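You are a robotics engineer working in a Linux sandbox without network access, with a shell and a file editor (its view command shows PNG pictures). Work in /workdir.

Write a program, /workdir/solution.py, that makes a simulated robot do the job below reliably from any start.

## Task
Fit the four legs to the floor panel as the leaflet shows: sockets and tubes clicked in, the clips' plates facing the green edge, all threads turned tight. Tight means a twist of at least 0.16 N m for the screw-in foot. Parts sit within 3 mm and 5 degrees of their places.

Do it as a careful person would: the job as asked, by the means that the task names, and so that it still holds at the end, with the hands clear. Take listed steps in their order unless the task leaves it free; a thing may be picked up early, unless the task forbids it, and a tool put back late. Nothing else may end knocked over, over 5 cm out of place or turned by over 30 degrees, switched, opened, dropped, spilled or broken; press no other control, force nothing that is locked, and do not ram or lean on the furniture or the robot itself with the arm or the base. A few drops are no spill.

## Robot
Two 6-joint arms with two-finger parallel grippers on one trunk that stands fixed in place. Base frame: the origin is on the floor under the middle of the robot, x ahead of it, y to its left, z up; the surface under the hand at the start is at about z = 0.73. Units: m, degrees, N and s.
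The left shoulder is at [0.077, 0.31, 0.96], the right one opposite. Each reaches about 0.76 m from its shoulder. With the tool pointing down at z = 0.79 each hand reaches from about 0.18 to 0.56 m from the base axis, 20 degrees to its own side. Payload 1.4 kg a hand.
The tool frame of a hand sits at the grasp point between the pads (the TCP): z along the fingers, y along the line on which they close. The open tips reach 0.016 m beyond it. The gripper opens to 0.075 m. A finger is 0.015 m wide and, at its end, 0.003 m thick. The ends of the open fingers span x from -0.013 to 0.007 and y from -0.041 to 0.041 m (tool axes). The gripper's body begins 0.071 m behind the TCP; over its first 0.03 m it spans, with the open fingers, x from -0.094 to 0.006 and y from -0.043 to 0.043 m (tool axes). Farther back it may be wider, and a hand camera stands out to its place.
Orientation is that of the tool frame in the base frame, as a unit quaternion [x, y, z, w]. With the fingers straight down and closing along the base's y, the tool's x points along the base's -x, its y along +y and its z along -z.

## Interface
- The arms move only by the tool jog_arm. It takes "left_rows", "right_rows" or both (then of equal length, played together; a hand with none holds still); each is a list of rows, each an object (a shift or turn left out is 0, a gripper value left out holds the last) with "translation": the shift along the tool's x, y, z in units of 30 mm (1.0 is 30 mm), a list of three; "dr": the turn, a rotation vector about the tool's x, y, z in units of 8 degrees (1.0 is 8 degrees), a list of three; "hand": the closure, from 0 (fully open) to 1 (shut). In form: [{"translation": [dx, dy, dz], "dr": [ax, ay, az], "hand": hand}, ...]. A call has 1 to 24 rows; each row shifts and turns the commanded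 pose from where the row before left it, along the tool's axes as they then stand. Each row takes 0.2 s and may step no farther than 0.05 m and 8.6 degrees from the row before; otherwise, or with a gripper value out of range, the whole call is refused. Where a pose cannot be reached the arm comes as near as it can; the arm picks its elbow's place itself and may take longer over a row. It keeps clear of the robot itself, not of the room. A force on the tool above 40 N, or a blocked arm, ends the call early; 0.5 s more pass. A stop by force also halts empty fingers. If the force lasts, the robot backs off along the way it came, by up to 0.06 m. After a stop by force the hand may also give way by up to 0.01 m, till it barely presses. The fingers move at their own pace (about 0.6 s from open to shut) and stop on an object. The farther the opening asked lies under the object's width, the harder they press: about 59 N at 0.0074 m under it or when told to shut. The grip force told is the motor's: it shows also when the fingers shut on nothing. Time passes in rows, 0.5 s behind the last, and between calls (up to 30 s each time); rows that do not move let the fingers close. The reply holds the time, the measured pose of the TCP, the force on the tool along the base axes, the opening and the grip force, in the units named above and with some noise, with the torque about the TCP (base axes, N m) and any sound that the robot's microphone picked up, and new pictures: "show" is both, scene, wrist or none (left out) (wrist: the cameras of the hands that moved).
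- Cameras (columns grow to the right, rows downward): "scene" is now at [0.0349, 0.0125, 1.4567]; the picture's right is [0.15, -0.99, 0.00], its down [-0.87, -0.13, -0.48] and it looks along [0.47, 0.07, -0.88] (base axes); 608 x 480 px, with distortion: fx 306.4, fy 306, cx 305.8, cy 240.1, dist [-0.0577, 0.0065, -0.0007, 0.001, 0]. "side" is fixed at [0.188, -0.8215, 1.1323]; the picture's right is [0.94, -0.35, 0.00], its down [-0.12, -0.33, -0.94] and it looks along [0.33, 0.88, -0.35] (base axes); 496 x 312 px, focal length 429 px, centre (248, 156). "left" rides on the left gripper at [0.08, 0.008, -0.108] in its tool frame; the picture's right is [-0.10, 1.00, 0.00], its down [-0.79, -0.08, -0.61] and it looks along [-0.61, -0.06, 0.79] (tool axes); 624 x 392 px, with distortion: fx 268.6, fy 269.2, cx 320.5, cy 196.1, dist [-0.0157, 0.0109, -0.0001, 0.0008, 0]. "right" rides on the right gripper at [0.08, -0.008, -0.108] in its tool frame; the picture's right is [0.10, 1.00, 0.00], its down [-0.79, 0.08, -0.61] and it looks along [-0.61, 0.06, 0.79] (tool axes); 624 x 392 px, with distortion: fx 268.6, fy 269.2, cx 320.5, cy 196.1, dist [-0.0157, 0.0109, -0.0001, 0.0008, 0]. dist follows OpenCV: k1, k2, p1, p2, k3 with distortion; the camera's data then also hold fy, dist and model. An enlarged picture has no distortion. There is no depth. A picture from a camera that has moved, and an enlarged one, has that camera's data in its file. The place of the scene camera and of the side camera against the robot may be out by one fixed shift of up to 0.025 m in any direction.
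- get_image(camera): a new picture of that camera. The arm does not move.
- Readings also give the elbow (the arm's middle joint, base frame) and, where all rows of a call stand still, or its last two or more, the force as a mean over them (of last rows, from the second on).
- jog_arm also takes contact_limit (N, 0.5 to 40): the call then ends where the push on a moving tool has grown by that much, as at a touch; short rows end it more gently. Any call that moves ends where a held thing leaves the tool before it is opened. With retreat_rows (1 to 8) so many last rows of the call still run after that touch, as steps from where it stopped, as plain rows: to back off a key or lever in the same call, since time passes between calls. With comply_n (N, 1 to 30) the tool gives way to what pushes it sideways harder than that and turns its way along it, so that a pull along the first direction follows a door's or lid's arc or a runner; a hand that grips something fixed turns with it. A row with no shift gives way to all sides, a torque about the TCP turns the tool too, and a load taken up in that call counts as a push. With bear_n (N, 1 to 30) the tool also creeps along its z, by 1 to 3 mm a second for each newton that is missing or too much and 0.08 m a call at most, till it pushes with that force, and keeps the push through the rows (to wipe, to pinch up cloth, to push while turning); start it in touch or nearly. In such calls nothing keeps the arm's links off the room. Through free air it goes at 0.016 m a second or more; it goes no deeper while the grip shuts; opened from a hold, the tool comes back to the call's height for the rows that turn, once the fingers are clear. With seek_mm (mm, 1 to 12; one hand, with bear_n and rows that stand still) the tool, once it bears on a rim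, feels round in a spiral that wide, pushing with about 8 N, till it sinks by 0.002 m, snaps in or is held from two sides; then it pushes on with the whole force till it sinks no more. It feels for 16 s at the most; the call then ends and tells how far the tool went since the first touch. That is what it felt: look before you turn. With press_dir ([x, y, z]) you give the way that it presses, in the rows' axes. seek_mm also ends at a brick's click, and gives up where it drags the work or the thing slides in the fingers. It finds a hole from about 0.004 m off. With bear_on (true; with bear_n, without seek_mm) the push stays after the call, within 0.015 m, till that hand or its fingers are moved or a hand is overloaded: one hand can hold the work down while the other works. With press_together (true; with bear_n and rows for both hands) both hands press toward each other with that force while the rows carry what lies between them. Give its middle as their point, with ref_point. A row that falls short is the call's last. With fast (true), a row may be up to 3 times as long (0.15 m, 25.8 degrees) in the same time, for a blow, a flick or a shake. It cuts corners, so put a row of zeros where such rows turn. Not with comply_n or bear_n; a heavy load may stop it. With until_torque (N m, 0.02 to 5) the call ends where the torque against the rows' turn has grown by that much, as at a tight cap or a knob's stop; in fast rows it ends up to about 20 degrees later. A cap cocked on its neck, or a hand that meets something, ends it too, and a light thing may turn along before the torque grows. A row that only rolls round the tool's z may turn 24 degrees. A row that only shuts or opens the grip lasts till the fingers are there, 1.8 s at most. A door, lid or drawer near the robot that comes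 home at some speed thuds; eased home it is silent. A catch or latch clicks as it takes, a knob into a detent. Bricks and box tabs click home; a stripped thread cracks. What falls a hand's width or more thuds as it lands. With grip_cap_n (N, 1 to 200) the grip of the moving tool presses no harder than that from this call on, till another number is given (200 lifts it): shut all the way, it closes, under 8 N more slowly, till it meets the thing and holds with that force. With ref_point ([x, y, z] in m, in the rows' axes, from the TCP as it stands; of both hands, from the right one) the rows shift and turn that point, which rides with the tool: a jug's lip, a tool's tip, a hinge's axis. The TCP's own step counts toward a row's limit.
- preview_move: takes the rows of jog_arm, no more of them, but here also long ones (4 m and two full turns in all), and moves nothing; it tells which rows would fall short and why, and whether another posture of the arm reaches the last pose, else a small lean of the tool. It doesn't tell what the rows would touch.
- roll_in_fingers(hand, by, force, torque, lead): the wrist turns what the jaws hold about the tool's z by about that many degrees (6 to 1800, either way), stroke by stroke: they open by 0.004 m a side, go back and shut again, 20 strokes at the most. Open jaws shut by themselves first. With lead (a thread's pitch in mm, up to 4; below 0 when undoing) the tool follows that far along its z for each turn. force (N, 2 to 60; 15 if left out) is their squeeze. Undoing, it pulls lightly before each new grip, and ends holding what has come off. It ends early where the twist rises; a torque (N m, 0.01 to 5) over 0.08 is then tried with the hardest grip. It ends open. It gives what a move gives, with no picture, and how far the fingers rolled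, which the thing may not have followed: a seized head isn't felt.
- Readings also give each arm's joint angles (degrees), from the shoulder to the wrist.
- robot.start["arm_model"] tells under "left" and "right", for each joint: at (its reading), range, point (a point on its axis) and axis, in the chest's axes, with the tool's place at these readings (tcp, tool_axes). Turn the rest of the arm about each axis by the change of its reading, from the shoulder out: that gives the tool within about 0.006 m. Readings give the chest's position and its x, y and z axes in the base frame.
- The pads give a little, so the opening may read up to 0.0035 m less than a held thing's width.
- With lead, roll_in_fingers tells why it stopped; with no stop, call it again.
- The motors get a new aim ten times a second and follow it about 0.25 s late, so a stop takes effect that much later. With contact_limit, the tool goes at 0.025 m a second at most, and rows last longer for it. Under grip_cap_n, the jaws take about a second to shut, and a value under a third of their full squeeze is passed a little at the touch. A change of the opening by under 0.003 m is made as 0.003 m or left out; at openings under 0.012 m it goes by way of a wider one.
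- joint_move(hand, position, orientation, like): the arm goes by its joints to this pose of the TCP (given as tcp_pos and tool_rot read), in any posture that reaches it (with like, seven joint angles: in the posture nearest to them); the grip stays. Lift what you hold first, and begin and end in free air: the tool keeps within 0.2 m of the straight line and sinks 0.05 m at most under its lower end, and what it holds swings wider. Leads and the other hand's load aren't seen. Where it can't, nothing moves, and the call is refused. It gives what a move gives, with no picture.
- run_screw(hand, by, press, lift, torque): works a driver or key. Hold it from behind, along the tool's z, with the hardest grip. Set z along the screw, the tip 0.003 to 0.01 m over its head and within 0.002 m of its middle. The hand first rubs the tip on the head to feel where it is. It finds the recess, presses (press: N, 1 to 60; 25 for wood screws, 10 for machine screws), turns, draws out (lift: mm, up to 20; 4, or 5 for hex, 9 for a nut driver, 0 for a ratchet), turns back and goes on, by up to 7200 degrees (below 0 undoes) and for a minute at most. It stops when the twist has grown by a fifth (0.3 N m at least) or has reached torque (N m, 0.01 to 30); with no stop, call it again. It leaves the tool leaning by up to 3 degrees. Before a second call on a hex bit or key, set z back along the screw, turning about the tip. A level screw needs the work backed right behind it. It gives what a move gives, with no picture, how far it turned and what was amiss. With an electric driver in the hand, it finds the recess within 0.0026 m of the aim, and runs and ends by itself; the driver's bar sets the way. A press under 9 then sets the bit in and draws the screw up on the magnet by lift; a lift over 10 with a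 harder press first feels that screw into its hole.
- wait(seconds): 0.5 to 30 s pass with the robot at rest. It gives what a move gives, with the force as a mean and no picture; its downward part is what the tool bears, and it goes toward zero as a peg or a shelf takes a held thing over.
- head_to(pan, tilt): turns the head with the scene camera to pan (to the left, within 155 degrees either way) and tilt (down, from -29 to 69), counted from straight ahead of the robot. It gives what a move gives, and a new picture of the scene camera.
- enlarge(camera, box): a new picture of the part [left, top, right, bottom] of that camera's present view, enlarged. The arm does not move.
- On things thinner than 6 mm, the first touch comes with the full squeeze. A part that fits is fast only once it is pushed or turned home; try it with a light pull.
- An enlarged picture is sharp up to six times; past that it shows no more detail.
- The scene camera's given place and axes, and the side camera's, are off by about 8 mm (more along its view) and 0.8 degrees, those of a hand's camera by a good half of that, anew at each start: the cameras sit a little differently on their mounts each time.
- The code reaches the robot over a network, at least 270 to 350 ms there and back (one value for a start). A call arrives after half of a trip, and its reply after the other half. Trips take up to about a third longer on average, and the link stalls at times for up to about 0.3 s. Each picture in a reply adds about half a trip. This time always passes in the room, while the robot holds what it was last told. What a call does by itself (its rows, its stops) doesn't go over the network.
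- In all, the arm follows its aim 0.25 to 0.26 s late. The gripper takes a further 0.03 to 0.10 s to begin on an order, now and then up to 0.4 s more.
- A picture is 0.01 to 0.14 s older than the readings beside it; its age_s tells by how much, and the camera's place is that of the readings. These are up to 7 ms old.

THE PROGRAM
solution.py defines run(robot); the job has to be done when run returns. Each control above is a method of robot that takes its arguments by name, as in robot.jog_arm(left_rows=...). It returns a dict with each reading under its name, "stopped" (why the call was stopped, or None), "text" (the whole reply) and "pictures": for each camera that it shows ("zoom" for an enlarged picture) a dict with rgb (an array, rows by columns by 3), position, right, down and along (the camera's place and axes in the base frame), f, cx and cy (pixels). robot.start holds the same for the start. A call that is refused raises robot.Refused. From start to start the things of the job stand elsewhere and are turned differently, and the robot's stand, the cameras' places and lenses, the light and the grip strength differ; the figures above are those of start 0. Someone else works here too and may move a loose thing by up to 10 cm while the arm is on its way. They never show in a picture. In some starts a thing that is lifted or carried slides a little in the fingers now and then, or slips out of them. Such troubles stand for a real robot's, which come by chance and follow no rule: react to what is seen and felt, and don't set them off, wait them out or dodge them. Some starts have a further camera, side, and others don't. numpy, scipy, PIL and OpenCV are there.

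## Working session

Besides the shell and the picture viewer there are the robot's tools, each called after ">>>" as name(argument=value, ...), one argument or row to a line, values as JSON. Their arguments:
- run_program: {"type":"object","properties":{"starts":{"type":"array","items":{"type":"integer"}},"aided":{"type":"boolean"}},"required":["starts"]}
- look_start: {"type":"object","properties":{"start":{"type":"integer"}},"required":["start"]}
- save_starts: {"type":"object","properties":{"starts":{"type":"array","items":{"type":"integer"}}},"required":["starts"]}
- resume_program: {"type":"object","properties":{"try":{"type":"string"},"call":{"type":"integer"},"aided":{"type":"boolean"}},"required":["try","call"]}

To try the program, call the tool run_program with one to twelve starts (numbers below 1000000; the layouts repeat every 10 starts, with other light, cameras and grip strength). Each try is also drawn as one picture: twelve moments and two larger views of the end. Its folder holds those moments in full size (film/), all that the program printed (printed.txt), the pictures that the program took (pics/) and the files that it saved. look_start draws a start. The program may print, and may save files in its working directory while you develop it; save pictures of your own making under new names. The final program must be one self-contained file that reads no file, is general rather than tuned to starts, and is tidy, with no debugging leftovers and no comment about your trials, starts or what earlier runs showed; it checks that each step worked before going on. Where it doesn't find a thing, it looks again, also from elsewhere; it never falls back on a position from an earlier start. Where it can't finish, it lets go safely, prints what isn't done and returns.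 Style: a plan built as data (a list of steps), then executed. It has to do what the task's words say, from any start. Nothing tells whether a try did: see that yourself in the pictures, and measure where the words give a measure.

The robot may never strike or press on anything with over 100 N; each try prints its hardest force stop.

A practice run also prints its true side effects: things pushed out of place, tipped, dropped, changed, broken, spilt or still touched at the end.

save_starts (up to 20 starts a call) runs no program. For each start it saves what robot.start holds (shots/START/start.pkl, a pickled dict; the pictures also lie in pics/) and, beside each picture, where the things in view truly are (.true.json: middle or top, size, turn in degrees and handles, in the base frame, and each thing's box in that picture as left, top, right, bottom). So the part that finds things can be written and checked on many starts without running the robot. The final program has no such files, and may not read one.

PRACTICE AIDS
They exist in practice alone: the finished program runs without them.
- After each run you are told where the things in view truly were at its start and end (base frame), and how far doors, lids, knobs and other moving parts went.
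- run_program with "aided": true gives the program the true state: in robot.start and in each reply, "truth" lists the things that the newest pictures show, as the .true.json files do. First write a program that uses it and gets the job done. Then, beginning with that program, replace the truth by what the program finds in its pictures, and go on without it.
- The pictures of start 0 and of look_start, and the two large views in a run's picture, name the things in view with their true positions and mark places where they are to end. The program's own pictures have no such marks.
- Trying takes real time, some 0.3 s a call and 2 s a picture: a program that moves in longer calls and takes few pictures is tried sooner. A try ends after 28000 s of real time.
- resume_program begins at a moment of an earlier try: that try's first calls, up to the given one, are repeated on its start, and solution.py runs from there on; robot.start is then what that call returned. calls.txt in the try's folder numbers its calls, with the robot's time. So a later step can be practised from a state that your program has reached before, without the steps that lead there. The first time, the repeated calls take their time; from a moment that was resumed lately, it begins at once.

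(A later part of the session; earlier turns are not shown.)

```bash
cd /workdir && cat src/f_move.py src/g_plan.py
```

```text
# --------------------------------------------------------------------------------------
# Getting about and looking
# --------------------------------------------------------------------------------------

def park_joints(side):
    azimuth = -MIRROR[side] * 80 * DEG
    return solve_joints(side, pose(tool_axes(azimuth, 10 * DEG), ARM_BASE[side] + heading(azimuth) * 0.28 + EZ * 0.04))[0]


def gap_between(centres, radii, others, other_radii):
    gaps = norm(centres[..., :, None, :] - others[..., None, :, :], axis=-1) - radii[:, None] - other_radii
    return gaps.min((-1, -2))


class Cell:
    """The robot at its bench: both arms, the head's camera and what is known of the parts."""

    def __init__(self, robot):
        self.robot = robot
        self.arms = {side: Arm(robot, side, np.eye(4)) for side in SIDES}
        self.bench = None
        self.head = None

    def other(self, arm):
        return self.arms[SIDES[arm.side == SIDES[0]]]

    # ---- ways through free air

    def _way(self, arm, corners_, width):
        """Samples a path through joint angles; returns them, the gap at each and the motion between them."""
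        path = [corners_[0][None]]
        for a, b in zip(corners_, corners_[1:]):
            path.append(np.linspace(a, b, int(abs(b - a).max() / (5 * DEG)) + 3)[1:])
        path = np.concatenate(path)
        centres, radii = arm.balls(path, width)
        gaps = self.bench.gap(centres, radii)
        others, other_radii = self.other(arm).balls(self.other(arm).q)
        if norm(centres[:, -10:, None] - others[-10:], axis=-1).min() < 0.45:
            gaps = np.minimum(gaps, gap_between(centres, radii, others, other_radii))
        return path, gaps, norm(np.diff(centres, axis=0), axis=-1).max(1)

    def route(self, arm, q, width):
        """The quickest clear path to joint angles q, in rows that are the shorter the closer things are."""
        def raised(joints):
            T = arm.model.tool(joints)
            inward = unit((apply(arm.model.base, ARM_BASE[arm.side]) - T[:3, 3]) * [1, 1, 0])
            moves = [EZ * 0.05, EZ * 0.11, EZ * 0.05 + inward * 0.04, EZ * 0.12 + inward * 0.07, -T[:3, 2] * 0.07]
            options, room = arm.model.joints(pose(p=np.array(moves)) @ T)
            return [[]] + [[option] for option in options[room > 3 * DEG]]

        ups, downs = raised(arm.goal), raised(q)
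        high = np.array([(arm.goal[0] + q[0]) / 2, 5 * DEG, 85 * DEG, 55 * DEG, 0, (arm.goal[5] + q[5]) / 2])
        rounds = [[[]], [a + b for a, b in zip(ups[1:], downs[1:])], [a + b for a in ups for b in downs],
                  [a + [high] + b for a in ups for b in downs]]
        best = (np.inf, None, None, 0)
        for vias in rounds:
            for via in vias:
                path, gaps, moves = self._way(arm, [arm.goal, *via, q], width)
                travelled = np.concatenate([[0], np.cumsum(moves)])
                needed = np.minimum(np.minimum(gaps[0] + 0.25 * travelled, gaps[-1] + 0.25 * (travelled[-1] - travelled)), 0.02)
                lack = max(0, (needed - 3 * MM - gaps).max())
                times = np.concatenate([[0], np.cumsum(moves / np.clip(np.minimum(gaps[1:], gaps[:-1]), 0.012, 0.055))])
                cost = times[-1] + 3000 * lack
                if cost < best[0] and (lack == 0 or gaps[1:-1].min() > min(gaps[0], gaps[-1], 6 * MM) - MM):
                    best = (cost, path, times, lack)
            if best[1] is not None and best[3] == 0:
                break
        _, path, times, _ = best
        if path is None:
            raise Trouble(f"no clear way for the {arm.side} arm")
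        ticks = np.linspace(0, times[-1], int(times[-1]) + 2)
        ticks = np.concatenate([ticks[1:-1], [ticks[-1] - 0.3 * ticks[1]], ticks[-1:]])
        return np.stack([np.interp(ticks, times, column) for column in path.T], 1)

    def travel(self, arm, q, opening=None, **options):
        arm.model.local = np.eye(4)
        path = self.route(arm, q, None if opening is None else max(arm.width, opening))
        arm.opening = arm.opening if opening is None else opening
        arm.follow(path, **options)

    def travel_to(self, arm, T, **options):
        arm.model.local = np.eye(4)
        q, room = arm.model.joints(T)
        if room < 0:
            raise Trouble(f"the {arm.side} arm cannot reach that far")
        self.travel(arm, q, **options)

    def park(self, arm):
        if abs(arm.goal - park_joints(arm.side)).max() > DEG:
            self.travel(arm, park_joints(arm.side), rest=0)

    # ---- the hands' cameras

    def hide_hands(self, view, own=None, keep=None):
        for arm in self.arms.values():
            tool = view.camera @ inverse(arm.model.lens()) if arm is own else arm.tool
            if arm is own or (tool[:3, 3] - view.eye) @ view.camera[:3, 2] > 0.12:
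                view.hide([apply(tool, piece) for piece in hand_pieces(arm.width)], int(view.focal[0] / 130) + 1)
                if arm.held and arm.held is not keep:
                    view.hide([apply(tool @ arm.grip, piece) for piece in arm.held.shape.pieces], int(view.focal[0] / 50))
        return view

    def hide_parts(self, view, keep=None):
        """Hides the parts that lie about; with a part to keep, only those nearer to the camera than it."""
        limit = np.inf if keep is None else norm(keep.middle - view.eye)
        for part in self.bench.parts:
            ahead = (part.middle - view.eye) @ view.camera[:3, 2]
            if part.state != "held" and part is not keep and ahead > 0.06 and norm(part.middle - view.eye) < limit:
                view.hide(part.pieces, int(view.focal[0] * 1.5 * MM / ahead) + 1)
        return view

    def wrist_view(self, arm):
        if arm.picture is None:
            arm.send([arm.aim] * 2, show=True)
        return View(arm.picture, arm.model.camera(arm.q))

    def enlarged(self, name, view, points, border=1.25):
        """An enlarged picture from the view's camera that shows the points."""
        pixels = view.project(points)
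        low, high = pixels.min(0), pixels.max(0)
        half = view.size * np.clip(((high - low) / view.size).max() * border, 1 / 6, 1) / 2
        middle = np.clip((low + high) / 2, half, view.size - half)
        box = np.round(np.concatenate([middle - half, middle + half])).astype(int).tolist()
        return View(self.robot.enlarge(camera=name, box=box)["pictures"]["zoom"], view.camera)

    def fix_mount(self, arm):
        """Finds the camera's true place on the hand from the outline of the open fingers."""
        view = self.wrist_view(arm)
        view.camera = arm.model.mount
        doubt = spread(0.005, 0.45)
        fits = [fit(Fingers(arm.width), [view], pose(p=view.camera[:3, 2] * depth), doubt, (16, 10, 6, 3, 2),
                    pivot=view.eye, in_pixels=True, expected=np.eye(4)) for depth in (0, -0.008, 0.008)]
        best = max(fits, key=lambda f: f.support[0])
        if best.support[0] > 0.75:
            arm.model.learn_mount(inverse(best.pose) @ arm.model.mount, spread(0.4 * MM, 3.0))
        return best.support[0] > 0.75

    def fix(self, arm):
        """Corrects where the hand is from the woodwork in its picture. Returns whether that worked."""
        view = self.wrist_view(arm)
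        pivot = apply(arm.tool, EZ * 0.04)
        doubt = arm.model.doubt(arm.q, pivot)
        size = np.sqrt(np.trace(doubt[:3, :3])) + 0.15 * np.sqrt(np.trace(doubt[3:, 3:]))
        self.hide_hands(view, arm)
        if size > 0.012:
            search_camera(view, pivot, np.sqrt(doubt[0, 0]), np.sqrt(doubt[3, 3]) / DEG)
        self.hide_parts(view)
        found = locate_camera([view], pivot, 4 * doubt + spread(0.002, 0.5), (12, 8, 5, 3, 2) if size > 0.005 else (6, 4, 2.5, 2))
        good = found.support[0] > 0.55 and found.support[0] * found.count[0] > 30
        if good:
            arm.model.learn(arm.q, view.camera, pivot, found.covariance)
        self.note("fix", arm, view, found)
        return good

    def note(self, *what):
        pass

    # ---- the head's camera

    def find_board(self):
        for side, arm in self.arms.items():
            arm.jump(park_joints(side))
        for pan, tilt in ((0, 58), (12, 52), (-12, 62), (0, 45)):
            picture = self.robot.head_to(pan=pan, tilt=tilt)["pictures"]["scene"]
            view = View(picture, stated_camera(picture))
            board = search_board(view)
            if board is None:
                continue
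            view.camera = inverse(board) @ view.camera
            if locate_camera([view], EZ * 0.75, spread(0.02, 2), (5, 3, 2)).support[0] > 0.4:
                board = stated_camera(picture) @ inverse(view.camera)
                yaw = np.arctan2(board[1, 0], board[0, 0])
                base = inverse(pose(rot(EZ * yaw), apply(board, EZ * 0.75) * [1, 1, 0]))
                self.bench, self.head = Bench(base), view
                for arm in self.arms.values():
                    arm.model.base = base
                return
        raise Trouble("the kit's board is not to be seen")

    def calibrate(self, arm):
        """Shows the board to the hand's camera from several postures."""
        m = -MIRROR[arm.side]
        shoulder = apply(arm.model.base, ARM_BASE[arm.side])
        mounted = False
        for y, reach, lean, turn, tilt in ((0.2, 0.37, 0, 0, 0), (0.05, 0.42, 5, -60, 20), (0.25, 0.40, 5, 60, -15),
                                           (0.05, 0.48, 25, 0, 0), (0.3, 0.36, -10, -20, 10), (0.15, 0.4, 0, 30, 0)):
            if mounted and len(arm.model.fixes) >= 4:
                break
            toward = np.array([0, m * y, 0]) - shoulder
            azimuth = np.arctan2(toward[1], toward[0])
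            axes = tool_axes(azimuth, lean * DEG) @ rot(EX * m * tilt * DEG) @ rot(EZ * m * turn * DEG)
            self.travel_to(arm, pose(axes, shoulder + heading(azimuth) * reach - EZ * 0.025), show=True, rest=3)
            mounted = mounted or self.fix_mount(arm)
            self.fix(arm)
        if len(arm.model.fixes) < 2:
            raise Trouble(f"the {arm.side} hand's camera cannot make out the board")


# --------------------------------------------------------------------------------------
# Choosing grasps, and resting places where one grasp cannot do it all
# --------------------------------------------------------------------------------------

FINGER_ROOM = 7 * MM                                # on each side of a part, while the fingers go round it
STAND_OFF = 0.048                                   # the hand looks at a part from this far back
MOST_DEFLECTION = 20 * DEG                          # of a joint, in a short push
MOVE_COST = 10.0


@dataclass
class Grasp:
    """The tool's pose in a part's frame. On a round part it may be spun about the part's axis."""
    tool: np.ndarray
    width: float
    cost: float = 0.0

    @property
    def opening(self):
        return min(OPEN, self.width + 2 * FINGER_ROOM)

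    @property
    def lean(self):
        """From along the part's axis; above zero the hand's camera sees the part's side."""
        return np.arctan2(-self.tool[2, 0], -self.tool[2, 2])


def grasps_of(kind, *groups):
    """The grasps at each (place in mm, width, cost, leans, azimuths) in which the hand clears the part."""
    shape, grasps = SHAPES[kind], []
    for place, width, cost, leans, azimuths in groups:
        for lean, azimuth in itertools.product(leans, azimuths):
            tool = pose(tool_axes(azimuth * DEG, lean * DEG), np.array(place) * MM) @ shift(*-PAD)
            grasp = Grasp(tool, width * MM, cost)
            spread_out, shut = hand_balls(grasp.opening), hand_balls(grasp.width)
            way_in = np.array([tool @ shift(0, 0, -back) for back in np.linspace(0, STAND_OFF, 13)])
            if ((shape.distance(apply(way_in, spread_out[:, :3])) - spread_out[:, 3]).min() > 0.8 * MM
                    and (shape.distance(apply(tool, shut[:, :3])) - shut[:, 3]).min() > -0.8 * MM):
                grasps.append(grasp)
    return grasps


ALL_LEANS = [*range(-170, 0, 10), *range(0, 60, 5), *range(60, 181, 10)]
RING_AZIMUTHS = [base + turn for base in (0, 180) for turn in (0, -20, 20, -38, 38)]
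GRASPS = {
    "socket": grasps_of("socket", ((0, 0, 20), 41, 0, ALL_LEANS, [0]), ((0, 0, 2), 56, 3, ALL_LEANS, [0])),
    "tube": grasps_of("tube", *(((0, 0, z), 32, cost, ALL_LEANS, [0])
                                for z, cost in ((20, 0.3), (34, 0.2), (48, 0.2), (62, 0.1), (77, 0), (85, 0.5)))),
    "foot": grasps_of("foot", ((0, 0, 9), 46.5, 0, ALL_LEANS, [0]), ((0, 0, 3), 46.5, 0.3, ALL_LEANS, [0]),
                      ((0, 0, 14), 46.5, 0.3, ALL_LEANS, [0]), ((0, 0, -16), 19.4, 0.5, ALL_LEANS, [0])),
    "clip": grasps_of("clip", ((0, 0, 14), 39.8, 0, range(-50, 51, 10), RING_AZIMUTHS),
                      ((0, 0, 9), 39.8, 1, range(-130, 131, 20), (0, 180)),
                      *(((-9, y, 14), 49.5, 4, range(-130, 131, 15), (90, -90)) for y in (-12, 12))),
}


def spins_of(kind, step):
    return pose(rot(np.arange(0, 360, step)[:, None] * DEG * EZ)) if SHAPES[kind].round else np.eye(4)[None]


def torque_per_newton(side, q):
    """The joint torques that press straight down at the TCP."""
    return -jacobian(side, q)[..., 2, :]


def firmest_push(side, q):
    return MOST_DEFLECTION / abs(torque_per_newton(side, q) / STIFFNESS).max(-1)


class Options:
    """What it costs each arm to take or leave a part at one pose, with each grasp and spin.

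    The costs start out hopeful; check() adds what it takes to keep clear of the things round about.
    """

    def __init__(self, cell, kind, place, grasps, arms, part=None, seated=False, step=15, lenient=False):
        self.bench, self.place, self.grasps, self.arms, self.part = cell.bench, place, grasps, arms, part
        self.lift = SEATS[kind].depth + 0.012 if seated else 0.04
        self.least_room, self.least_gap = (1.0 * DEG, -2 * MM) if lenient else (3.5 * DEG, 1.0 * MM)
        tools = (place @ spins_of(kind, step))[None] @ np.array([grasp.tool for grasp in grasps])[:, None]
        lean = angle(tools[..., :3, 2], -EZ)
        extremes = np.array([[89, 0, -122], [-76, 0, -84], [-3, 20, 0], [-3, -20, 0]]) * MM
        lowest = (apply(tools, extremes)[..., 2] - [0.02, 0.02, 0, 0]).min(-1)
        usable = (lean < 80 * DEG) & (lowest > TABLE_TOP + 0.003)
        own = np.array([grasp.cost for grasp in grasps])[:, None] + (3 if seated else 1.2) * (lean / (45 * DEG)) ** 2
        if seated:
            own += np.array([2.0 * (-58 * DEG < grasp.lean < -18 * DEG) for grasp in grasps])[:, None]
        self.tools, self.costs = tools, np.full((len(arms),) + lean.shape, np.inf)
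        for costs, arm in zip(self.costs, arms):
            q, room = arm.model.joints(tools[usable])
            cost = own[usable] + self._strain(room) + 0.5 * (q[:, 5] / 1.5) ** 2 + 0.5 * q[:, 4] ** 2
            if seated and kind in ("socket", "tube"):
                reached = np.isfinite(cost)
                cost[reached] += np.clip((33 - firmest_push(arm.side, q[reached])) / 2, 0, 6)
            costs[usable] = cost
        self.cost = self.costs.min(-1)
        self.checked = ~np.isfinite(self.cost)

    def _strain(self, room):
        return np.where(room > self.least_room, 3 * np.maximum(1 - room / (16 * DEG), 0) ** 2, np.inf)

    def check(self, a, g):
        if not self.checked[a, g]:
            arm, costs = self.arms[a], self.costs[a, g]
            spins = np.flatnonzero(np.isfinite(costs))
            tools = self.tools[g, spins]
            way = np.array([tools] + [tools @ shift(0, 0, -back) for back in (0.018, STAND_OFF)]
                           + [shift(0, 0, up) @ tools for up in (self.lift / 2, self.lift)])
            q, room = arm.model.joints(way)
            centres, radii = arm.balls(q, self.grasps[g].opening, loaded=False)
            gap = self.bench.gap(centres, radii + 4 * MM * (radii > 0.0125), [self.part], 0.012).min(0)
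            costs[spins] += np.where(gap > self.least_gap, 4 * (np.maximum(0.009 - gap, 0) / 0.006) ** 2, np.inf)
            costs[spins] += np.where(room.min(0) > self.least_room, 0, np.inf)
            self.cost[a, g], self.checked[a, g] = costs.min(), True

    def best(self, bias=0.0):
        """The arm, grasp and tool pose that cost least, with a bias for each; None where there is none."""
        while True:
            total = self.costs + bias
            a, g, spin = np.unravel_index(total.argmin(), total.shape)
            if not np.isfinite(total[a, g, spin]):
                return None
            if self.checked[a, g]:
                return self.arms[a], self.grasps[g], self.tools[g, spin]
            self.check(a, g)


def resting_places(bench, kind, skip, lying):
    """Poses, spread over the flat and free places of the board and the panel, at which a part can be set down."""
    shape = SHAPES[kind]
    reach = 0.055 if lying and kind == "tube" else 0.034 if lying or kind == "clip" else 0.02
    places = corners(np.arange(-0.15, 0.171, 0.02), np.arange(-0.42, 0.421, 0.02), [0])
    under = ground(places[:, None] + np.concatenate([circle(r, 0, 20) for r in (reach, reach / 2, 0)]), bench.panel, holes=True)
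    round_about = ground(places[:, None] + circle(max(reach, 0.035) + 0.01, 0), bench.panel)
    places[:, 2] = under[:, -1]
    places = places[(np.ptp(under, axis=1) == 0) & (round_about.max(1) <= places[:, 2])]
    free = bench.gap(places[:, None] + EZ * 0.025, np.zeros(1), skip, 0.1, woodwork=False)
    merit = np.where(free > shape.radius * (lying or kind != "tube") + 0.025, free + 2 * (places[:, 2] - BOARD_TOP), -np.inf)
    if kind == "clip":
        axes = spun(EX * 0, 8) + spun(EY * -90, 4) * lying
    else:
        axes = tilted(({"socket": 109, "tube": 90, "foot": 63}[kind], 8)) if lying else tilted((0, 1))
    poses = []
    for _ in range(12 if len(axes) > 1 else 30):
        if not np.isfinite(merit.max(initial=-np.inf)):
            break
        place = places[merit.argmax()]
        merit[norm(places - place, axis=1) < (0.09 if len(axes) > 1 else 0.05)] = -np.inf
        poses += [pose(R, place - R @ shape.middle * [1, 1, 0] - EZ * (shape.points @ R[2]).min()) for R in axes]
    return poses


@dataclass
class Move:
    part: Part
    arm: "Arm"
    grasp: Grasp
    place: np.ndarray                               # where it is set down on the way; None: it goes to its leg
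    cost: float


def cheapest_chain(sources, stations, goal, bias):
    """The first move of the cheapest way, by up to three moves, from a source over stations to the goal."""
    stops, count = sources + stations + [goal], len(sources)
    table = np.array([stop.cost.ravel() for stop in stops], np.float32) + np.float32(bias / 2)
    hops = np.array([(table + row).min(1) for row in table]) + MOVE_COST
    hops[:, :count] = np.inf
    np.fill_diagonal(hops, np.inf)
    while True:
        to_go, onward = np.append(np.full(len(stops) - 1, np.inf), 0), []
        for _ in range(3):
            onward.append((hops + to_go).argmin(1))
            to_go = np.append((hops + to_go).min(1)[:-1], 0)
        chain_ = [int(to_go[:count].argmin())]
        if not np.isfinite(to_go[chain_[0]]):
            return None
        while chain_[-1] < len(stops) - 1:
            chain_.append(onward.pop()[chain_[-1]])
        ways = [np.unravel_index((table[i] + table[j]).argmin(), goal.cost.shape) for i, j in zip(chain_, chain_[1:])]
        doubtful = [(i, way) for way, *ends in zip(ways, chain_, chain_[1:]) for i in ends if not stops[i].checked[way]]
        if not doubtful:
            first, second, (a, g) = stops[chain_[0]], stops[chain_[1]], ways[0]
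            return Move(first.part, goal.arms[a], goal.grasps[g], None if second is goal else second.place, to_go[chain_[0]])
        for i, way in doubtful:
            stops[i].check(*way)
        for i in {i for i, _ in doubtful}:
            table[i] = stops[i].cost.ravel() + bias / 2
            least = (table + table[i]).min(1) + MOVE_COST
            hops[i], hops[:, i] = (np.where(np.isfinite(line), least, np.inf) for line in (hops[i], hops[:, i]))


def plan_move(cell, kind, leg, dither=0.0):
    """The next move that brings a loose part of this kind toward the leg. Dither varies the choice after a failure."""
    bench, arms, grasps = cell.bench, list(cell.arms.values()), GRASPS[kind]
    bias = cell.random.uniform(0, dither, len(arms) * len(grasps))
    sources = [Options(cell, kind, part.pose, grasps, arms, part) for part in bench.loose(kind)]
    if not sources:
        raise Trouble(f"no loose {kind} is to be seen")
    for source in sources:
        source.costs += cell.random.uniform(0, dither)
        source.cost = source.costs.min(-1)
    goal = Options(cell, kind, bench.seat(kind, leg), grasps, arms, seated=True)
    stations, move = [], cheapest_chain(sources, [], goal, bias)
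    for lying, good_enough in ((False, 2.3 * MOVE_COST), (True, 3.8 * MOVE_COST)):
        if move is None or move.cost > good_enough + dither:
            stations += [Options(cell, kind, place, grasps, arms, step=20) for place in resting_places(bench, kind, (), lying)]
            move = cheapest_chain(sources, stations, goal, bias)
    if move is None:
        raise Trouble(f"no {kind} can be brought to leg {leg + 1}")
    return move


def plan_strokes(cell, foot):
    """The arm and grasp with which a foot on its leg is best turned, and the spins at which a stroke begins and ends."""
    step, seat = 5 * DEG, cell.bench.seat("foot", foot.leg)
    best = (-np.inf,)
    for arm, grasp in itertools.product(cell.arms.values(), GRASPS["foot"]):
        if grasp.cost == 0 and -11 * DEG < grasp.lean < 51 * DEG:
            tools = seat @ spins_of("foot", 5) @ grasp.tool
            q, room = arm.model.joints(np.array([tools, shift(0, 0, -0.01) @ tools, tools @ shift(0, 0, -0.03)]))
            good = (room[:2].min(0) > 7 * DEG) & (room[2] > 2 * DEG) & (q[0, :, 2] > 30 * DEG)
            if good.any():
                centres, radii = arm.balls(q[1, good], grasp.opening + 0.004, loaded=False)
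                good[good] = cell.bench.gap(centres, radii, [foot], 0.012) > 4 * MM
            for first in np.flatnonzero(good):
                length = int(np.append(np.roll(good, -first)[:25], False).argmin()) - 1
                spanned = np.roll(q[0], -first, 0)[:length + 1]
                merit = length * step - 1.2 * abs(grasp.lean) - 0.2 * abs(spanned[:, 5]).max()
                if length * step > 20 * DEG and merit > best[0]:
                    best = (merit, arm, grasp, (first + length) * step, first * step)
    if len(best) == 1:
        raise Trouble(f"no hand has room to turn the foot of leg {foot.leg + 1}")
    return best[1:]
```

```bash
cd /workdir && cat exp/common.py exp/dbg.py exp/h7.py exp/e8.py exp/e9.py exp/e10.py det.py pl.py dev.py mk.sh
```

```text
import pickle, time
class Rec:
    """dev recorder"""
    def __init__(s, robot):
        s._r=robot; s.Refused=robot.Refused; s.start=robot.start; s.f=open('log.pkl','wb'); s.n=0
        s._save('start',{},robot.start)
    def _save(s,name,k,r):
        r=dict(r); 
        if not r.get('stopped') and name in('jog_arm','enlarge','get_image') and not any(x in k for x in('bear_n','until_torque')): r.pop('text',None)
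        r['pictures']={c:dict(p,rgb=cv2.imencode('.png',p['rgb'],[cv2.IMWRITE_PNG_COMPRESSION,1])[1]) for c,p in r.get('pictures',{}).items()}
        pickle.dump((s.n,name,k,r),s.f); s.f.flush()
    def note(s,tag,**k):
        pickle.dump((s.n,'note',{'tag':tag},dict(k,pictures={})),s.f); s.f.flush()
    def __getattr__(s,name):
        def f(**k):
            s.n+=1
            r=getattr(s._r,name)(**k); s._save(name,k,r); return r
        return f
import os
START=int(os.getcwd().split('start')[-1]) if 'start' in os.getcwd() else 0
np.set_printoptions(precision=4,suppress=True,linewidth=200)
PANELS={0:(.476,.11),1:(.476,-.04),2:(.526,.06),3:(.476,.11),4:(.426,.06),5:(.426,.01),6:(.476,.11),7:(.476,-.09),8:(.476,.01),9:(.426,.11)}
ORIGIN=np.array([PANELS[START%10][0]-.001,PANELS[START%10][1],0])
KINDS={'leg socket':'socket','leg tube':'tube','plinth clip':'clip','screw-in foot':'foot'}
def six(d): return '(%s mm, %s deg)'%(' '.join('%.1f'%x for x in d[:3]*1e3),' '.join('%.1f'%x for x in d[3:]/DEG))
def mm(p): return '('+' '.join('%.1f'%(x*1e3) for x in p)+')'
def dg(p): return '('+' '.join('%.2f'%(x/DEG) for x in p)+')'
def overlay(view,shape,T,im=None):
    if im is None:
        im=(255*(view.rgb/255.)**.6).astype(np.uint8); im[view.hidden>0]=im[view.hidden>0]*[1,.8,1]
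    P,t,K=shape.edges(apply(inverse(T),view.eye)); uv=view.project(apply(T,P)); ok=view.shows(uv)
    for (u,v),k in zip(uv[ok],K[ok]): cv2.circle(im,(int(u*8),int(v*8)),6,[(255,0,0),(0,255,0),(255,255,0),(255,0,255)][k],-1,cv2.LINE_AA,3)
    return im
def dump(name,im): os.makedirs('dbg',exist_ok=True); cv2.imwrite('dbg/'+name+'.jpg',im[...,::-1],[cv2.IMWRITE_JPEG_QUALITY,90])
def truth_parts(reply):
    out=[]
    for t in reply['truth']:
        if t['name'] in KINDS:
            k=KINDS[t['name']]; R=rot(EZ*t['yaw']*DEG)
            out.append((Part(k,pose(R,np.array(t['centre'])-ORIGIN-R@SHAPES[k].middle)),t))
    return out
def note(self,tag,*a):
    if tag=='fix':
        arm,view,f=a
        if f.support[0]<.8: dump('%03d_fix'%self.robot.n,overlay(view,WOODWORK,np.eye(4)))
        if len(arm.model.fixes)>4 or f.support[0]<.8: print('  fix n%d t%.0f'%(self.robot.n,arm.reply['time']),'sup %.2f/%d'%(f.support[0],f.count[0]),'surprise',six(Calibration._mismatch(np.eye(4),f.pose,arm.tool[:3,3])))
Cell.note=note
def look_part(c,arm,part,tag='part'):
    v=c.wrist_view(arm); z=c.enlarged(arm.side,v,apply(part.pose,part.shape.points),1.5); c.hide_hands(z,arm); c.hide_parts(z,part)
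    f=fit(part.shape,[z],part.pose,spread([.003,.003,.001],[3,3,10]),np.array([4,2.5,1.5,1,.7])*MM); dump('%03d_%s'%(c.robot.n,tag),overlay(z,part.shape,f.pose))
    print('  ',tag,'n%d'%c.robot.n,part.kind,'sup %.2f cre %.2f'%(f.support[0],f.creases),'moved',six(Calibration._mismatch(part.pose,f.pose,part.middle)),'at',mm(f.pose[:3,3])); c.robot.note('fit',kind=part.kind,pose=f.pose,camera=z.camera,hidden=np.packbits(z.hidden)); return f
def look_hand(c,arm):
    part=arm.held; v=c.wrist_view(arm); tool=v.camera@inverse(arm.model.lens()); T=tool@arm.grip
    z=c.enlarged(arm.side,v,apply(T,part.shape.points),1.3); c.hide_hands(z,arm,part)
    f=fit(part.shape,[z],T,in_axes(tool[:3,:3],spread([.003,.001,.003],[1.5,6,1.5 if part.shape.round else 5])),np.array([4,2.5,1.5,1,.7])*MM); dump('%03d_hand'%c.robot.n,overlay(z,part.shape,f.pose))
    g=inverse(tool)@f.pose; print('   hand n%d'%c.robot.n,part.kind,'sup %.2f/%d cre %.2f'%(f.support[0],f.count[0],f.creases),'moved',six(Calibration._mismatch(arm.grip,g,PAD)),'sd',six(np.sqrt(np.diag(f.covariance))),'w',arm.width); arm.grip=g
    c.robot.note('fit',kind=part.kind,pose=f.pose,camera=z.camera,hidden=np.packbits(z.hidden))
def azim(arm,p): d=p-apply(arm.model.base,ARM_BASE[arm.side]); return np.arctan2(d[1],d[0])
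def pick(c,arm,part,h,lean,daz=0,force=200,az=None):
    def G(): return pose(p=apply(part.pose,EZ*h))@grasp_pose(0,lean*DEG,azim(arm,part.middle)+daz*DEG if az is None else az)
    c.travel_to(arm,G()@shift(0,0,-.05),opening=OPEN,show=True); c.fix(arm); part.pose=look_part(c,arm,part).pose
    T=G(); arm.glide(T@shift(0,0,-.03),rest=0); arm.glide(T,.008); print('   at grasp',six(between(T,arm.tool))); arm.settle(T,tries=2); print('   settled',six(between(T,arm.tool)))
    arm.grasp(0,force); arm.held,part.state=part,'held'; arm.grip=inverse(arm.tool)@part.pose; print('   shut',arm.width,arm.reply[arm.side+'_gripper_force'])
    arm.glide(shift(0,0,.05)@arm.wanted,show=True); look_hand(c,arm)
def tool_for(arm,P,az):
    # spin the part about its axis so that the tool has this azimuth
    T=P@inverse(arm.grip); y=T[:3,1]; return P@pose(rot(EZ*wrap(az+np.pi/2-np.arctan2(y[1],y[0]))))@inverse(arm.grip)
def state(c,arm,P,tag):
    W=arm.tool@arm.grip; r=arm.reply
    print('   ',tag,'n%d'%c.robot.n,'part-goal',mm(W[:3,3]-P[:3,3]),'tilt %.1f'%(angle(W[:3,2],EZ)/DEG),'F',arm.force.round(1),'M',r[arm.side+'_torque'],'w',arm.width,{k:v for k,v in r.items() if not k.startswith(('left','right','chest','head','time','text','pict','truth','stopped'))} or '')
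def push(c,arm,q,point,F,n=4,rest=2,**k):
    load=arm.point_jacobian(q,point).T@(-EZ*F); aims=arm.aims_for(np.linspace(arm.goal,q,n+1)[1:],np.linspace(arm.load,load,n+1)[1:]); arm.send(aims+aims[-1:]*rest,**k)
def enter(c,arm,P,tip,depth,daz=0,az=None):
    az=azim(arm,P[:3,3])+daz*DEG if az is None else az
    def E(): return shift(0,0,depth-.001)@tool_for(arm,P,az)
    c.travel_to(arm,shift(0,0,.04)@E(),rest=0); arm.glide(shift(0,0,.008)@E(),.008,show=True); c.fix(arm); look_hand(c,arm)
    point=apply(arm.grip,EZ*tip); n=c.robot.n; e=arm.settle(E(),point,.6*MM,.006,6,show=True); print('   settle %.1f in %d'%(e*1e3,c.robot.n-n),dg(arm.lag[0]),dg(arm.lag[1])); c.fix(arm); n=c.robot.n
    e=arm.settle(E(),point,.6*MM,.006,4); print('   settle %.1f in %d'%(e*1e3,c.robot.n-n)); state(c,arm,P,'hover')
    J=arm.point_jacobian(arm.q,point); dz=apply(arm.tool,point)[2]-apply(E(),point)[2]+.003
    arm.goal,arm.drag=arm.q.copy(),np.zeros(6); arm.follow(arm.q+np.linspace(0,1,5)[1:,None]*np.eye(6)[1]*-dz/J[2,1]); state(c,arm,P,'touch')
    return arm.model.joints(tool_for(arm,P,az))[0],point
def release(c,arm,P):
    part=arm.held; arm.load[:]=0; arm.nudge(np.zeros(6)); W=arm.tool@arm.grip; arm.grasp(min(OPEN,arm.width+.025)); arm.held=None; part.state='placed'; part.pose=W
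    arm.glide(arm.wanted@shift(0,0,-.045),show=True); c.fix(arm); part.pose=look_part(c,arm,part,'placed').pose
def setup(robot):
    robot=Rec(robot); c=Cell(robot); c.find_board(); tp=truth_parts(robot.head_to(pan=0,tilt=58)); c.bench.parts=[p for p,t in tp]
    return c,lambda k,x,y:min((p for p,t in tp if p.kind==k),key=lambda p:norm(p.middle[:2]+ORIGIN[:2]-[x,y]))
def ckpt(c,tag=''):
    r=c.robot; c.robot=None
    for a in c.arms.values(): a.robot=None
    def plain(o): return {k:v for k,v in o.__dict__.items()}
    parts=c.bench.parts
    d={'n':r.n,'parts':[plain(p) for p in parts],'arms':{s:(dict(plain(a),model=None,held=parts.index(a.held) if a.held else None),plain(a.model)) for s,a in c.arms.items()}}
    os.makedirs('ck',exist_ok=True); pickle.dump(d,open('ck/%d.pkl'%r.n,'wb')); print('CHECKPOINT',r.n,tag)
    c.robot=r
    for a in c.arms.values(): a.robot=r
def restore(robot,run,n):
    d=pickle.load(open('/workdir/runs/%s/ck/%d.pkl'%(run,n),'rb')); robot=Rec(robot); robot.n=n
    c=Cell.__new__(Cell); c.robot=robot; c.arms={}; parts=[Part(**p) for p in d['parts']]
    for s,(a,m) in d['arms'].items():
        A=Arm.__new__(Arm); A.__dict__.update(a); A.robot=robot; A.model=Calibration.__new__(Calibration); A.model.__dict__.update(m); A.held=None if a['held'] is None else parts[a['held']]; c.arms[s]=A
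    c.bench=Bench(A.model.base); c.bench.parts=parts
    return c,lambda k,x,y:min((p for p in parts if p.kind==k),key=lambda p:norm(p.middle[:2]+ORIGIN[:2]-[x,y]))
def true_at(r,kind,p):
    t=[t for t in r.get('truth',[]) if KINDS.get(t['name'])==kind]
    if not t: return '-'
    t=min(t,key=lambda t:norm(np.array(t['centre'])-ORIGIN-p)); return mm(np.array(t['centre'])-ORIGIN)+' yaw %s'%t.get('yaw')+str({k:v for k,v in t.items() if k not in('name','centre','yaw','size','box','boxes')} or '')
def press(c,arm,q,point,P,Fs):
    for F in Fs:
        arm.sounds=[]; push(c,arm,q,point,F,show=True); state(c,arm,P,'F%d'%F); print('        true',true_at(arm.reply,arm.held.kind,P[:3,3]))
        if arm.sounds: break
    push(c,arm,q,point,0,show=True); state(c,arm,P,'F0');print('        true',true_at(arm.reply,arm.held.kind,P[:3,3]))
def run(robot):
    c,near=setup(robot); L,R=c.arms.values(); c.calibrate(L)
    P=shift(*LEG_PLACES[2],PANEL_TOP)
    part=near('socket',.504,.279)
    pick(c,L,part,.019,10); q,point=enter(c,L,P,-.011,.011); press(c,L,q,point,P,(0,6,10,13,16,19,22)); release(c,L,P); part.pose=P; c.park(L)
    c.calibrate(R); ckpt(c,'socket in')
    part=near('tube',.439,-.163); P=shift(0,0,.003)@P
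    pick(c,R,part,.078,10); q,point=enter(c,R,P,0,.023); press(c,R,q,point,P,(0,3,6,10,13,16,19,22,25)); release(c,R,P); c.park(R); ckpt(c,'tube in')
    part=near('clip',.609,.092); mid=part.middle; part.pose=pose(rot(EZ*-25*DEG),mid-rot(EZ*-25*DEG)@part.shape.middle); C=shift(0,0,.023)@P
    pick(c,L,part,.013,30,az=-25*DEG); ckpt(c,'clip held')
    T=C@inverse(L.grip); az=np.arctan2(T[1,1],T[0,1])-np.pi/2
    q,point=enter(c,L,C,0,.072,az=az)
    for z in (.06,.04,.02,.005):
        L.glide(shift(0,0,z)@C@inverse(L.grip),.006,show=True); state(c,L,C,'z%.3f'%z); print('        true',true_at(L.reply,'clip',C[:3,3]))
    press(c,L,q,point,C,(0,3,6,10,13)); release(c,L,C); c.park(L); ckpt(c,'clip on')
    part=near('foot',.301,-.326); F=shift(0,0,.095)@P
    pick(c,R,part,.008,0); q,point=enter(c,R,F,-.022,.022); ckpt(c,'foot touch')
    press(c,R,q,point,F,(0,3,6)); ckpt(c,'foot pressed')
    for i in range(6):
        r=c.robot.roll_in_fingers(hand='right',by=360,lead=3,force=20); print({k:v for k,v in r.items() if not k.startswith(('left','chest','head','pict','truth','text'))})
        print('        true',true_at(c.robot.get_image(camera='right'),'foot',F[:3,3]))
def about(c,T,a,dz=0): return shift(0,0,dz)@turned_about(T,c,np.r_[0,0,0,0,0,a])
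def run(robot):
    c,near=restore(robot,'013_start4',124); L,R=c.arms.values(); A=np.r_[LEG_PLACES[2],.865]
    def st(tag):
        r=R.reply; print(tag,'n%d t%.0f'%(c.robot.n,r['time']),'q6 %.1f err %s'%(R.q[5]/DEG,dg(R.aim-R.q)),'z %.1f'%(apply(R.tool,PAD)[2]*1e3),'Fz %.1f Mz %.2f'%(R.force[2],r['right_torque'][2]),'w',R.width,r.get('heard',''),true_at(r,'foot',A)[20:].replace("'foot_top_z'",''))
    def arc(a,dz=0,step=8,**k):
        T=R.wanted; n=int(abs(a)/step)+1; q,room=R.model.joints(np.array([about(A,T,a*DEG*t,dz*t) for t in np.arange(1,n+1)/n])); assert room.min()>0,dg(q[-1]); R.follow(q,**k)
    R.glide(shift(0,0,.006)@R.wanted,show=True); st('start')
    R.grasp(.058); arc(90); 
    for i in range(12):
        R.grasp(0,40,show=True); st('shut')
        for j in range(4):
            arc(-30,-.00025,show=True); st('  turn')
            if abs(R.aim-R.q)[5]>1.6*DEG: break
        else:
            R.grasp(.058); arc(120); continue
        break
    R.grasp(.058); arc(40); ckpt(c,'near tight'); R.grasp(0,200,show=True); st('shut')
    for j in range(40):
        arc(-1.5,show=True); st('  turn')
def run(robot):
    c,near=restore(robot,'013_start4',37); L,R=c.arms.values(); P=shift(*LEG_PLACES[2],PANEL_TOP+.004)
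    part=near('tube',.439,-.163)
    pick(c,R,part,.075,33); q,point=enter(c,R,P,0,.022); ckpt(c,'touch')
    push(c,R,q,point,6); state(c,R,P,'F6')
    unitload=R.point_jacobian(q,point).T@-EZ; print('deg/N',dg(unitload/STIFFNESS*10)); base=9*DEG/abs(unitload/STIFFNESS).max(); print('static',base)
    push(c,R,q,point,base*.8); state(c,R,P,'base')
    for F,hold in((20,1),(23,1),(26,1),(26,2),(30,1),(30,2),(34,1),(34,2),(34,3),(38,2)):
        aims=R.aims_for([q]*(hold+3),[unitload*F]*hold+[unitload*base*.8]*3)
        print('rows',len(R._rows(aims,[0]*len(aims))))
        try: R.send(aims,show=True)
        except Trouble as e: print(e); break
        state(c,R,P,'pulse %d x%d'%(F,hold)); print('        true',true_at(R.reply,'tube',P[:3,3]))
    push(c,R,q,point,0,show=True); state(c,R,P,'F0'); look_hand(c,R); release(c,R,P)
from dev import *
src('a','b','c')
import time
KINDS={'leg socket':'socket','leg tube':'tube','plinth clip':'clip','screw-in foot':'foot'}
ims=[]; res={}; tubes=[]
for s in map(int,sys.argv[1]):
    S,Z,cam=pickle.load(open(f'data/tiles{s}.pkl','rb')); t0=time.time(); v=stitched(View(S,cam),Z)
    panel,cov,e1,e2=locate_camera(v,np.eye(4),EZ*.75,spread(.005,.5),.002,(6,3,2))
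    F=Finder(v,panel); like=F.likeness.copy(); parts=[(g.score,g.kind,g.pose) for g in F.search()]; res[s]=[(k,T) for _,k,T in parts]
    O=np.array([PANELS[s][0]-.001,PANELS[s][1],0]); tr=[t for t in truth(s) if t['name'] in KINDS]; out=[]
    for sc,k,T in parts:
        m=apply(T,SHAPES[k].middle); t=min(tr,key=lambda t:norm(t['centre']-O-m)); d=(m-t['centre']+O)*1e3; dt=angle(T[:3,2],EZ)/DEG-t['tilt']
        bad=KINDS[t['name']]!=k or norm(d)>4 or (abs(dt)>6 and not(k=='clip' and abs(dt)>174))
        if k=='tube':
            u=v.project(m); cv=v.copy(hidden=v.hidden*0); im=(255*np.minimum(v.rgb/255.,1)**.6).astype(np.uint8); cv2.circle(im,tuple(v.project(apply(T,EZ*.108)).astype(int).tolist()),7,(255,0,0),-1); tubes.append(cv2.getRectSubPix(im,(260,260),tuple(map(float,u))))
        out.append(('\n   BAD %s/%s %s t%d%+d %.2f\n  '%(k,t['name'],d.round(),t['tilt'],dt,sc)) if bad else '%s%.2f'%(k if '[' in k else k[0],sc))
    print(s,len(parts),'%.1fs'%(time.time()-t0),'sup %.2f %.2f'%(e1.support,e2.support),(panel[:2,3]*1e3).round(1),' '.join(out))
    v.hidden[:]=0; im=None
    for sc,k,T in parts: im=draw(v,SHAPES[k],T,im)
    ims+=[im,cv2.resize(((like+1)*127).astype(np.uint8),im.shape[1::-1])]
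save('a',grid(ims[:6],2,1000))
if len(res)==10: pickle.dump(res,open('data/layouts.pkl','wb'))
if len(sys.argv)>2:
    a=ims[0]; l=np.dstack([ims[1]]*3); w=a.shape[1]
    save('a',grid([np.hstack([x[100:760,int(w*.04):int(w*.34)],x[100:760,int(w*.54):int(w*.9)]]) for x in (a,l)],1))
save('b',grid(tubes,10,150))
from dev import *
import time,types
t0=time.time(); src('a','b','c','d','e','g'); print('load %.1f'%(time.time()-t0),{k:len(v) for k,v in GRASPS.items()})
LAY=pickle.load(open('data/layouts.pkl','rb'))
def fake(s,parts=None):
    base=shift(-PANELS[s][0]+.001,-PANELS[s][1],0); arms={}
    for side in SIDES:
        a=Arm.__new__(Arm); a.side=side; a.model=Calibration(side,base,np.eye(4)); a.held=None; a.width=OPEN; arms[side]=a
    b=Bench(base); b.parts=[Part(k,T) for k,T in (parts or LAY[s])]
    return types.SimpleNamespace(arms=arms,bench=b,random=np.random.default_rng(0))
def simulate(c,verbose=True):
    ok=True; total=0
    for kind,legs in(('socket',(0,1,2,3)),('tube',(0,1,2,3)),('clip',(2,3)),('foot',(0,1,2,3))):
        out=[]
        for leg in legs:
            txt=''
            for i in range(5):
                t=time.time()
                try: m=plan_move(c,kind,leg)
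                except Trouble as e: txt+=' FAIL %s'%[(p.middle*1e3).round() for p in c.bench.loose(kind)]; ok=False; break
                total+=1; dt=time.time()-t
                txt+=('%.0f:'%m.cost if i==0 else '>')+'%s%d/%d'%(m.arm.side[0].upper(),round(apply(m.grasp.tool,PAD)[2]*1e3),round(m.grasp.lean/DEG))+('[%.0fs]'%dt if dt>2 else '')
                if m.place is None:
                    m.part.pose,m.part.state,m.part.leg=c.bench.seat(kind,leg),'fitted',leg
                    if kind=='foot':
                        try: a,g,h,l=plan_strokes(c,m.part); txt+=' ~%s%d:%d'%(a.side[0].upper(),round(g.lean/DEG),round((h-l)/DEG))
                        except Trouble: txt+=' NOSTROKE'; ok=False
                    break
                m.part.pose=m.place; txt+='@t%d'%round(angle(m.place[:3,2],EZ)/DEG)
            out.append(txt)
        if verbose: print('   ',kind[0],' | '.join(out))
    return ok,total
if __name__=='__main__':
    for s in map(int,sys.argv[1]):
        t=time.time(); print(s,simulate(fake(s)),'%.0fs'%(time.time()-t))
import pickle, glob, json, numpy as np, cv2, sys
np.set_printoptions(precision=4,suppress=True,linewidth=200)
def load(run,pics=True):
    if not run.startswith('runs/'): run='runs/'+run
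    f=open(run+'/log.pkl','rb'); out=[]
    while True:
        try: n,name,k,r=pickle.load(f)
        except Exception: break
        if pics:
            for p in r['pictures'].values(): p['rgb']=cv2.imdecode(p['rgb'],1)
        out.append((n,name,k,r))
    return out
def dec(p):
    return dict(p,rgb=cv2.imdecode(p['rgb'],1)) if p['rgb'].ndim<3 else p
def save(name,rgb): cv2.imwrite('v/'+name+'.png',np.ascontiguousarray(rgb[...,::-1]) if rgb.ndim==3 else rgb)
def grid(ims,cols,w=None):
    ims=[np.dstack([i]*3) if i.ndim==2 else i for i in ims]
    if w: ims=[cv2.resize(i,(w,int(i.shape[0]*w/i.shape[1])),interpolation=cv2.INTER_AREA if i.shape[1]>w else cv2.INTER_CUBIC) for i in ims]
    h=max(i.shape[0] for i in ims); w=max(i.shape[1] for i in ims)
    W=np.zeros((h*((len(ims)+cols-1)//cols),w*cols,3),np.uint8)
    for j,i in enumerate(ims): W[(j//cols)*h:(j//cols)*h+i.shape[0],(j%cols)*w:(j%cols)*w+i.shape[1]]=i
    return W
PANELS={0:(.476,.11),1:(.476,-.04),2:(.526,.06),3:(.476,.11),4:(.426,.06),5:(.426,.01),6:(.476,.11),7:(.476,-.09),8:(.476,.01),9:(.426,.11)}
def truth(s):
    th={}
    for f in glob.glob(f'/workdir/shots/{s%20}/pics/*.true.json'):
        for t in json.load(open(f))['things']: th[(t['name'],tuple(t['centre']))]=t
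    return [t for k,t in sorted(th.items())]
def src(*names):
    g=sys._getframe(1).f_globals
    for f in sorted(glob.glob('/workdir/src/*.py')):
        if not names or f.split('/')[-1][0] in names: exec(compile(open(f).read(),f,'exec'),g)
def draw(view,shape,T,im=None,col=None):
    g=sys._getframe(1).f_globals
    if im is None: im=(255*np.minimum(view.rgb/255.,1)**.6).astype(np.uint8)
    P,t,K=shape.edges(g['apply'](g['inverse'](T),view.eye)); uv=view.project(g['apply'](T,P)); ok=view.shows(uv)
    for (u,v),k in zip(uv[ok],K[ok]): cv2.circle(im,(int(u*8),int(v*8)),6,col or [(255,0,0),(0,255,0),(255,255,0),(255,0,255)][k],-1,cv2.LINE_AA,3)
    return im
def scene_views(run):
    g=sys._getframe(1).f_globals; View=g['View']
    L=load(run,False); S=[dec(r['pictures']['scene']) for n,nm,k,r in L if nm=='head_to'][-1]
    v=View(S,g['stated_camera'](S)); O=g['search_board'](v); v.camera=g['inverse'](O)@v.camera
    g['locate_camera']([v],np.array([0,0,.75]),g['spread'](.02,2),(5,3,2))
    Z=[View(dec(r['pictures']['zoom']),v.camera) for n,nm,k,r in L if nm=='enlarge' and k['camera']=='scene']
    r=g['locate_camera'](Z,np.array([0,0,.75]),g['spread'](.005,.5),(6,3,2)); v.camera=Z[0].camera
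    return v,Z,O,r,g['stated_camera'](S)
RUNS={0:'004_start0',1:'004_start1',2:'004_start2',**{s:f'005_start{s}' for s in range(3,10)}}
#!/bin/bash
# mk.sh expfile... : build solution.py from src + dev helpers
cd /workdir; cat src/*.py exp/common.py exp/dbg.py "$@" > solution.py; python -m py_compile solution.py
```

```bash
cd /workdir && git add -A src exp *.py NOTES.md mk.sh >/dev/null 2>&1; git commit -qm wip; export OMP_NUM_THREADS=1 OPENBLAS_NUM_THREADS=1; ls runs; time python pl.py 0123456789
```

```text
002_start0
003_start0
004_start0
004_start1
004_start2
005_start3
005_start4
005_start5
005_start6
005_start7
005_start8
005_start9
006_start7
007_start6
008_start14
008_start24
008_start4
009_start4
010_start8
011_start8
012_start4
013_start4
014_start4
015_start4
load 0.5 {'socket': 68, 'tube': 225, 'foot': 144, 'clip': 174}
    s 12:L20/25 | 10:L20/5 | 10:L20/5 | 10:L20/-10
    t 12:R77/30 | 23:R48/60 | 21:R77/60 | 24:L77/-50
    c 23:L14/30 | 34:L14/0@t0>L14/-20
    f 12:R9/30 ~L40:110 | 10:L9/15 ~L15:120 | 10:R9/15 ~L5:120 | 11:L9/0 ~L0:120
0 (True, 15) 1s
    s 11:R20/10 | 11:L20/20 | 11:L20/20 | 10:L20/0
    t 27:R62/-60 | 30:R48/-60@t0>L77/20 |  FAIL [array([   9., -217.,  755.]), array([ 168., -329.,  755.])] |  FAIL [array([   9., -217.,  755.]), array([ 168., -329.,  755.])]
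    c 19:L14/30 | 29:L14/0@t0>L14/0
    f 11:R9/20 ~R20:115 | 13:R9/35 ~L35:120 | 10:R9/0 ~R0:120 | 11:R14/15 ~L0:120
1 (False, 14) 4s
    s 15:L20/40 | 11:L20/20 | 10:L20/10 | 11:L20/5
    t 18:R77/70 | 19:L85/45 | 20:R77/70 |  FAIL [array([ 136., -351.,  755.])]
    c 21:L14/40 |  FAIL [array([181., 267., 749.])]
    f 13:R9/35 ~R40:75 | 11:L9/25 ~L40:115 | 10:R9/10 ~R5:120 | 20:L14/20 ~L0:120
2 (False, 12) 2s
    s 11:L20/25 | 10:L20/5 | 10:L20/0 | 10:L20/0
    t 17:R62/60 | 21:L48/60 | 27:R62/-70@t0>R77/5 | 30:R48/-70@t0>R77/35
    c 23:L14/30 | 25:L14/-25
    f 12:R9/30 ~L40:110 | 12:L9/25 ~L15:120 | 10:R9/10 ~L5:120 | 13:L9/35 ~L0:120
3 (True, 16) 2s
    s 11:L20/20 | 10:L20/0 | 10:L20/0 | 13:L20/-20
    t 10:R77/15 | 33:R48/-60@t0>L77/5 |  FAIL [array([  15., -289.,  755.]), array([179., -85., 755.])] |  FAIL [array([  15., -289.,  755.]), array([179., -85., 755.])]
    c 14:L14/0 | 19:L14/30
    f 11:R9/15 ~R20:120 | 10:L9/10 ~L5:120 | 10:R9/0 ~R0:120 |  FAIL [array([  66., -509.,  749.])]
4 (False, 12) 5s
    s 11:L20/25 | 10:L20/5 | 10:L20/0 | 10:L20/5
    t 28:L85/-60 | 30:R48/90@t90>L62/60 | 32:R48/-90@t90>L85/70 | 34:R20/90@t90>L77/-40
    c 23:L14/30 | 19:L14/-20
    f 10:R9/10 ~R10:120 | 13:R9/35 ~L10:120 | 13:R9/40 ~R0:120 | 17:R9/-60 ~L0:120
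5 (True, 17) 6s
    s 12:L20/25 | 10:L20/5 | 10:L20/0 | 12:L20/30
    t 20:R77/55 | 27:R77/-70@t0>L77/10 | 26:R48/-60 | 37:R20/110@t90>L77/70
    c 31:L14/20 |  FAIL [array([185.,  76., 748.])]
    f 12:R9/30 ~L40:110 | 16:R9/60 ~L15:120 | 24:R9/-60 ~L5:120 |  FAIL [array([ -19., -536.,  749.])]
6 (False, 14) 3s
    s 11:R20/20 | 12:L20/25 | 12:L20/30 | 10:L20/0
    t 10:R77/10 | 22:R77/45 | 32:R77/90@t90>R77/70 | 34:R20/110@t90>L48/55
    c 21:L14/40 |  FAIL [array([184., 235., 748.])]
    f 11:R9/15 ~R15:115 | 12:R9/30 ~L40:110 | 10:R9/0 ~R0:120 | 10:R9/5 ~L5:120
7 (False, 15) 2s
    s 11:R20/20 | 11:L20/15 | 10:L20/10 | 12:L20/25
    t 23:R85/-40 | 19:L77/70 | 22:R20/60 |  FAIL [array([  14., -310.,  755.])]
    c 23:L14/30 | 38:L14/30@t0>L14/0
    f 11:R9/20 ~R30:120 | 15:R9/45 ~L25:120 | 11:R9/5 ~R0:120 |  FAIL [array([   7., -524.,  749.])]
8 (False, 13) 3s
    s 11:L20/15 | 10:L20/0 | 11:L20/20 | 11:L20/-10
    t 25:R77/70 | 23:R77/50 | 28:L77/-120@t90>L77/45 | 37:R48/110@t90>L77/70
    c 22:L14/30 | 25:L14/-10
    f 11:R9/20 ~L25:115 | 11:L9/25 ~L5:120 | 10:R9/5 ~L0:120 | 14:R9/40 ~L0:120
9 (True, 16) 4sbash: git: command not found

real	0m33.175s
user	0m32.397s
sys	0m0.141s
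```

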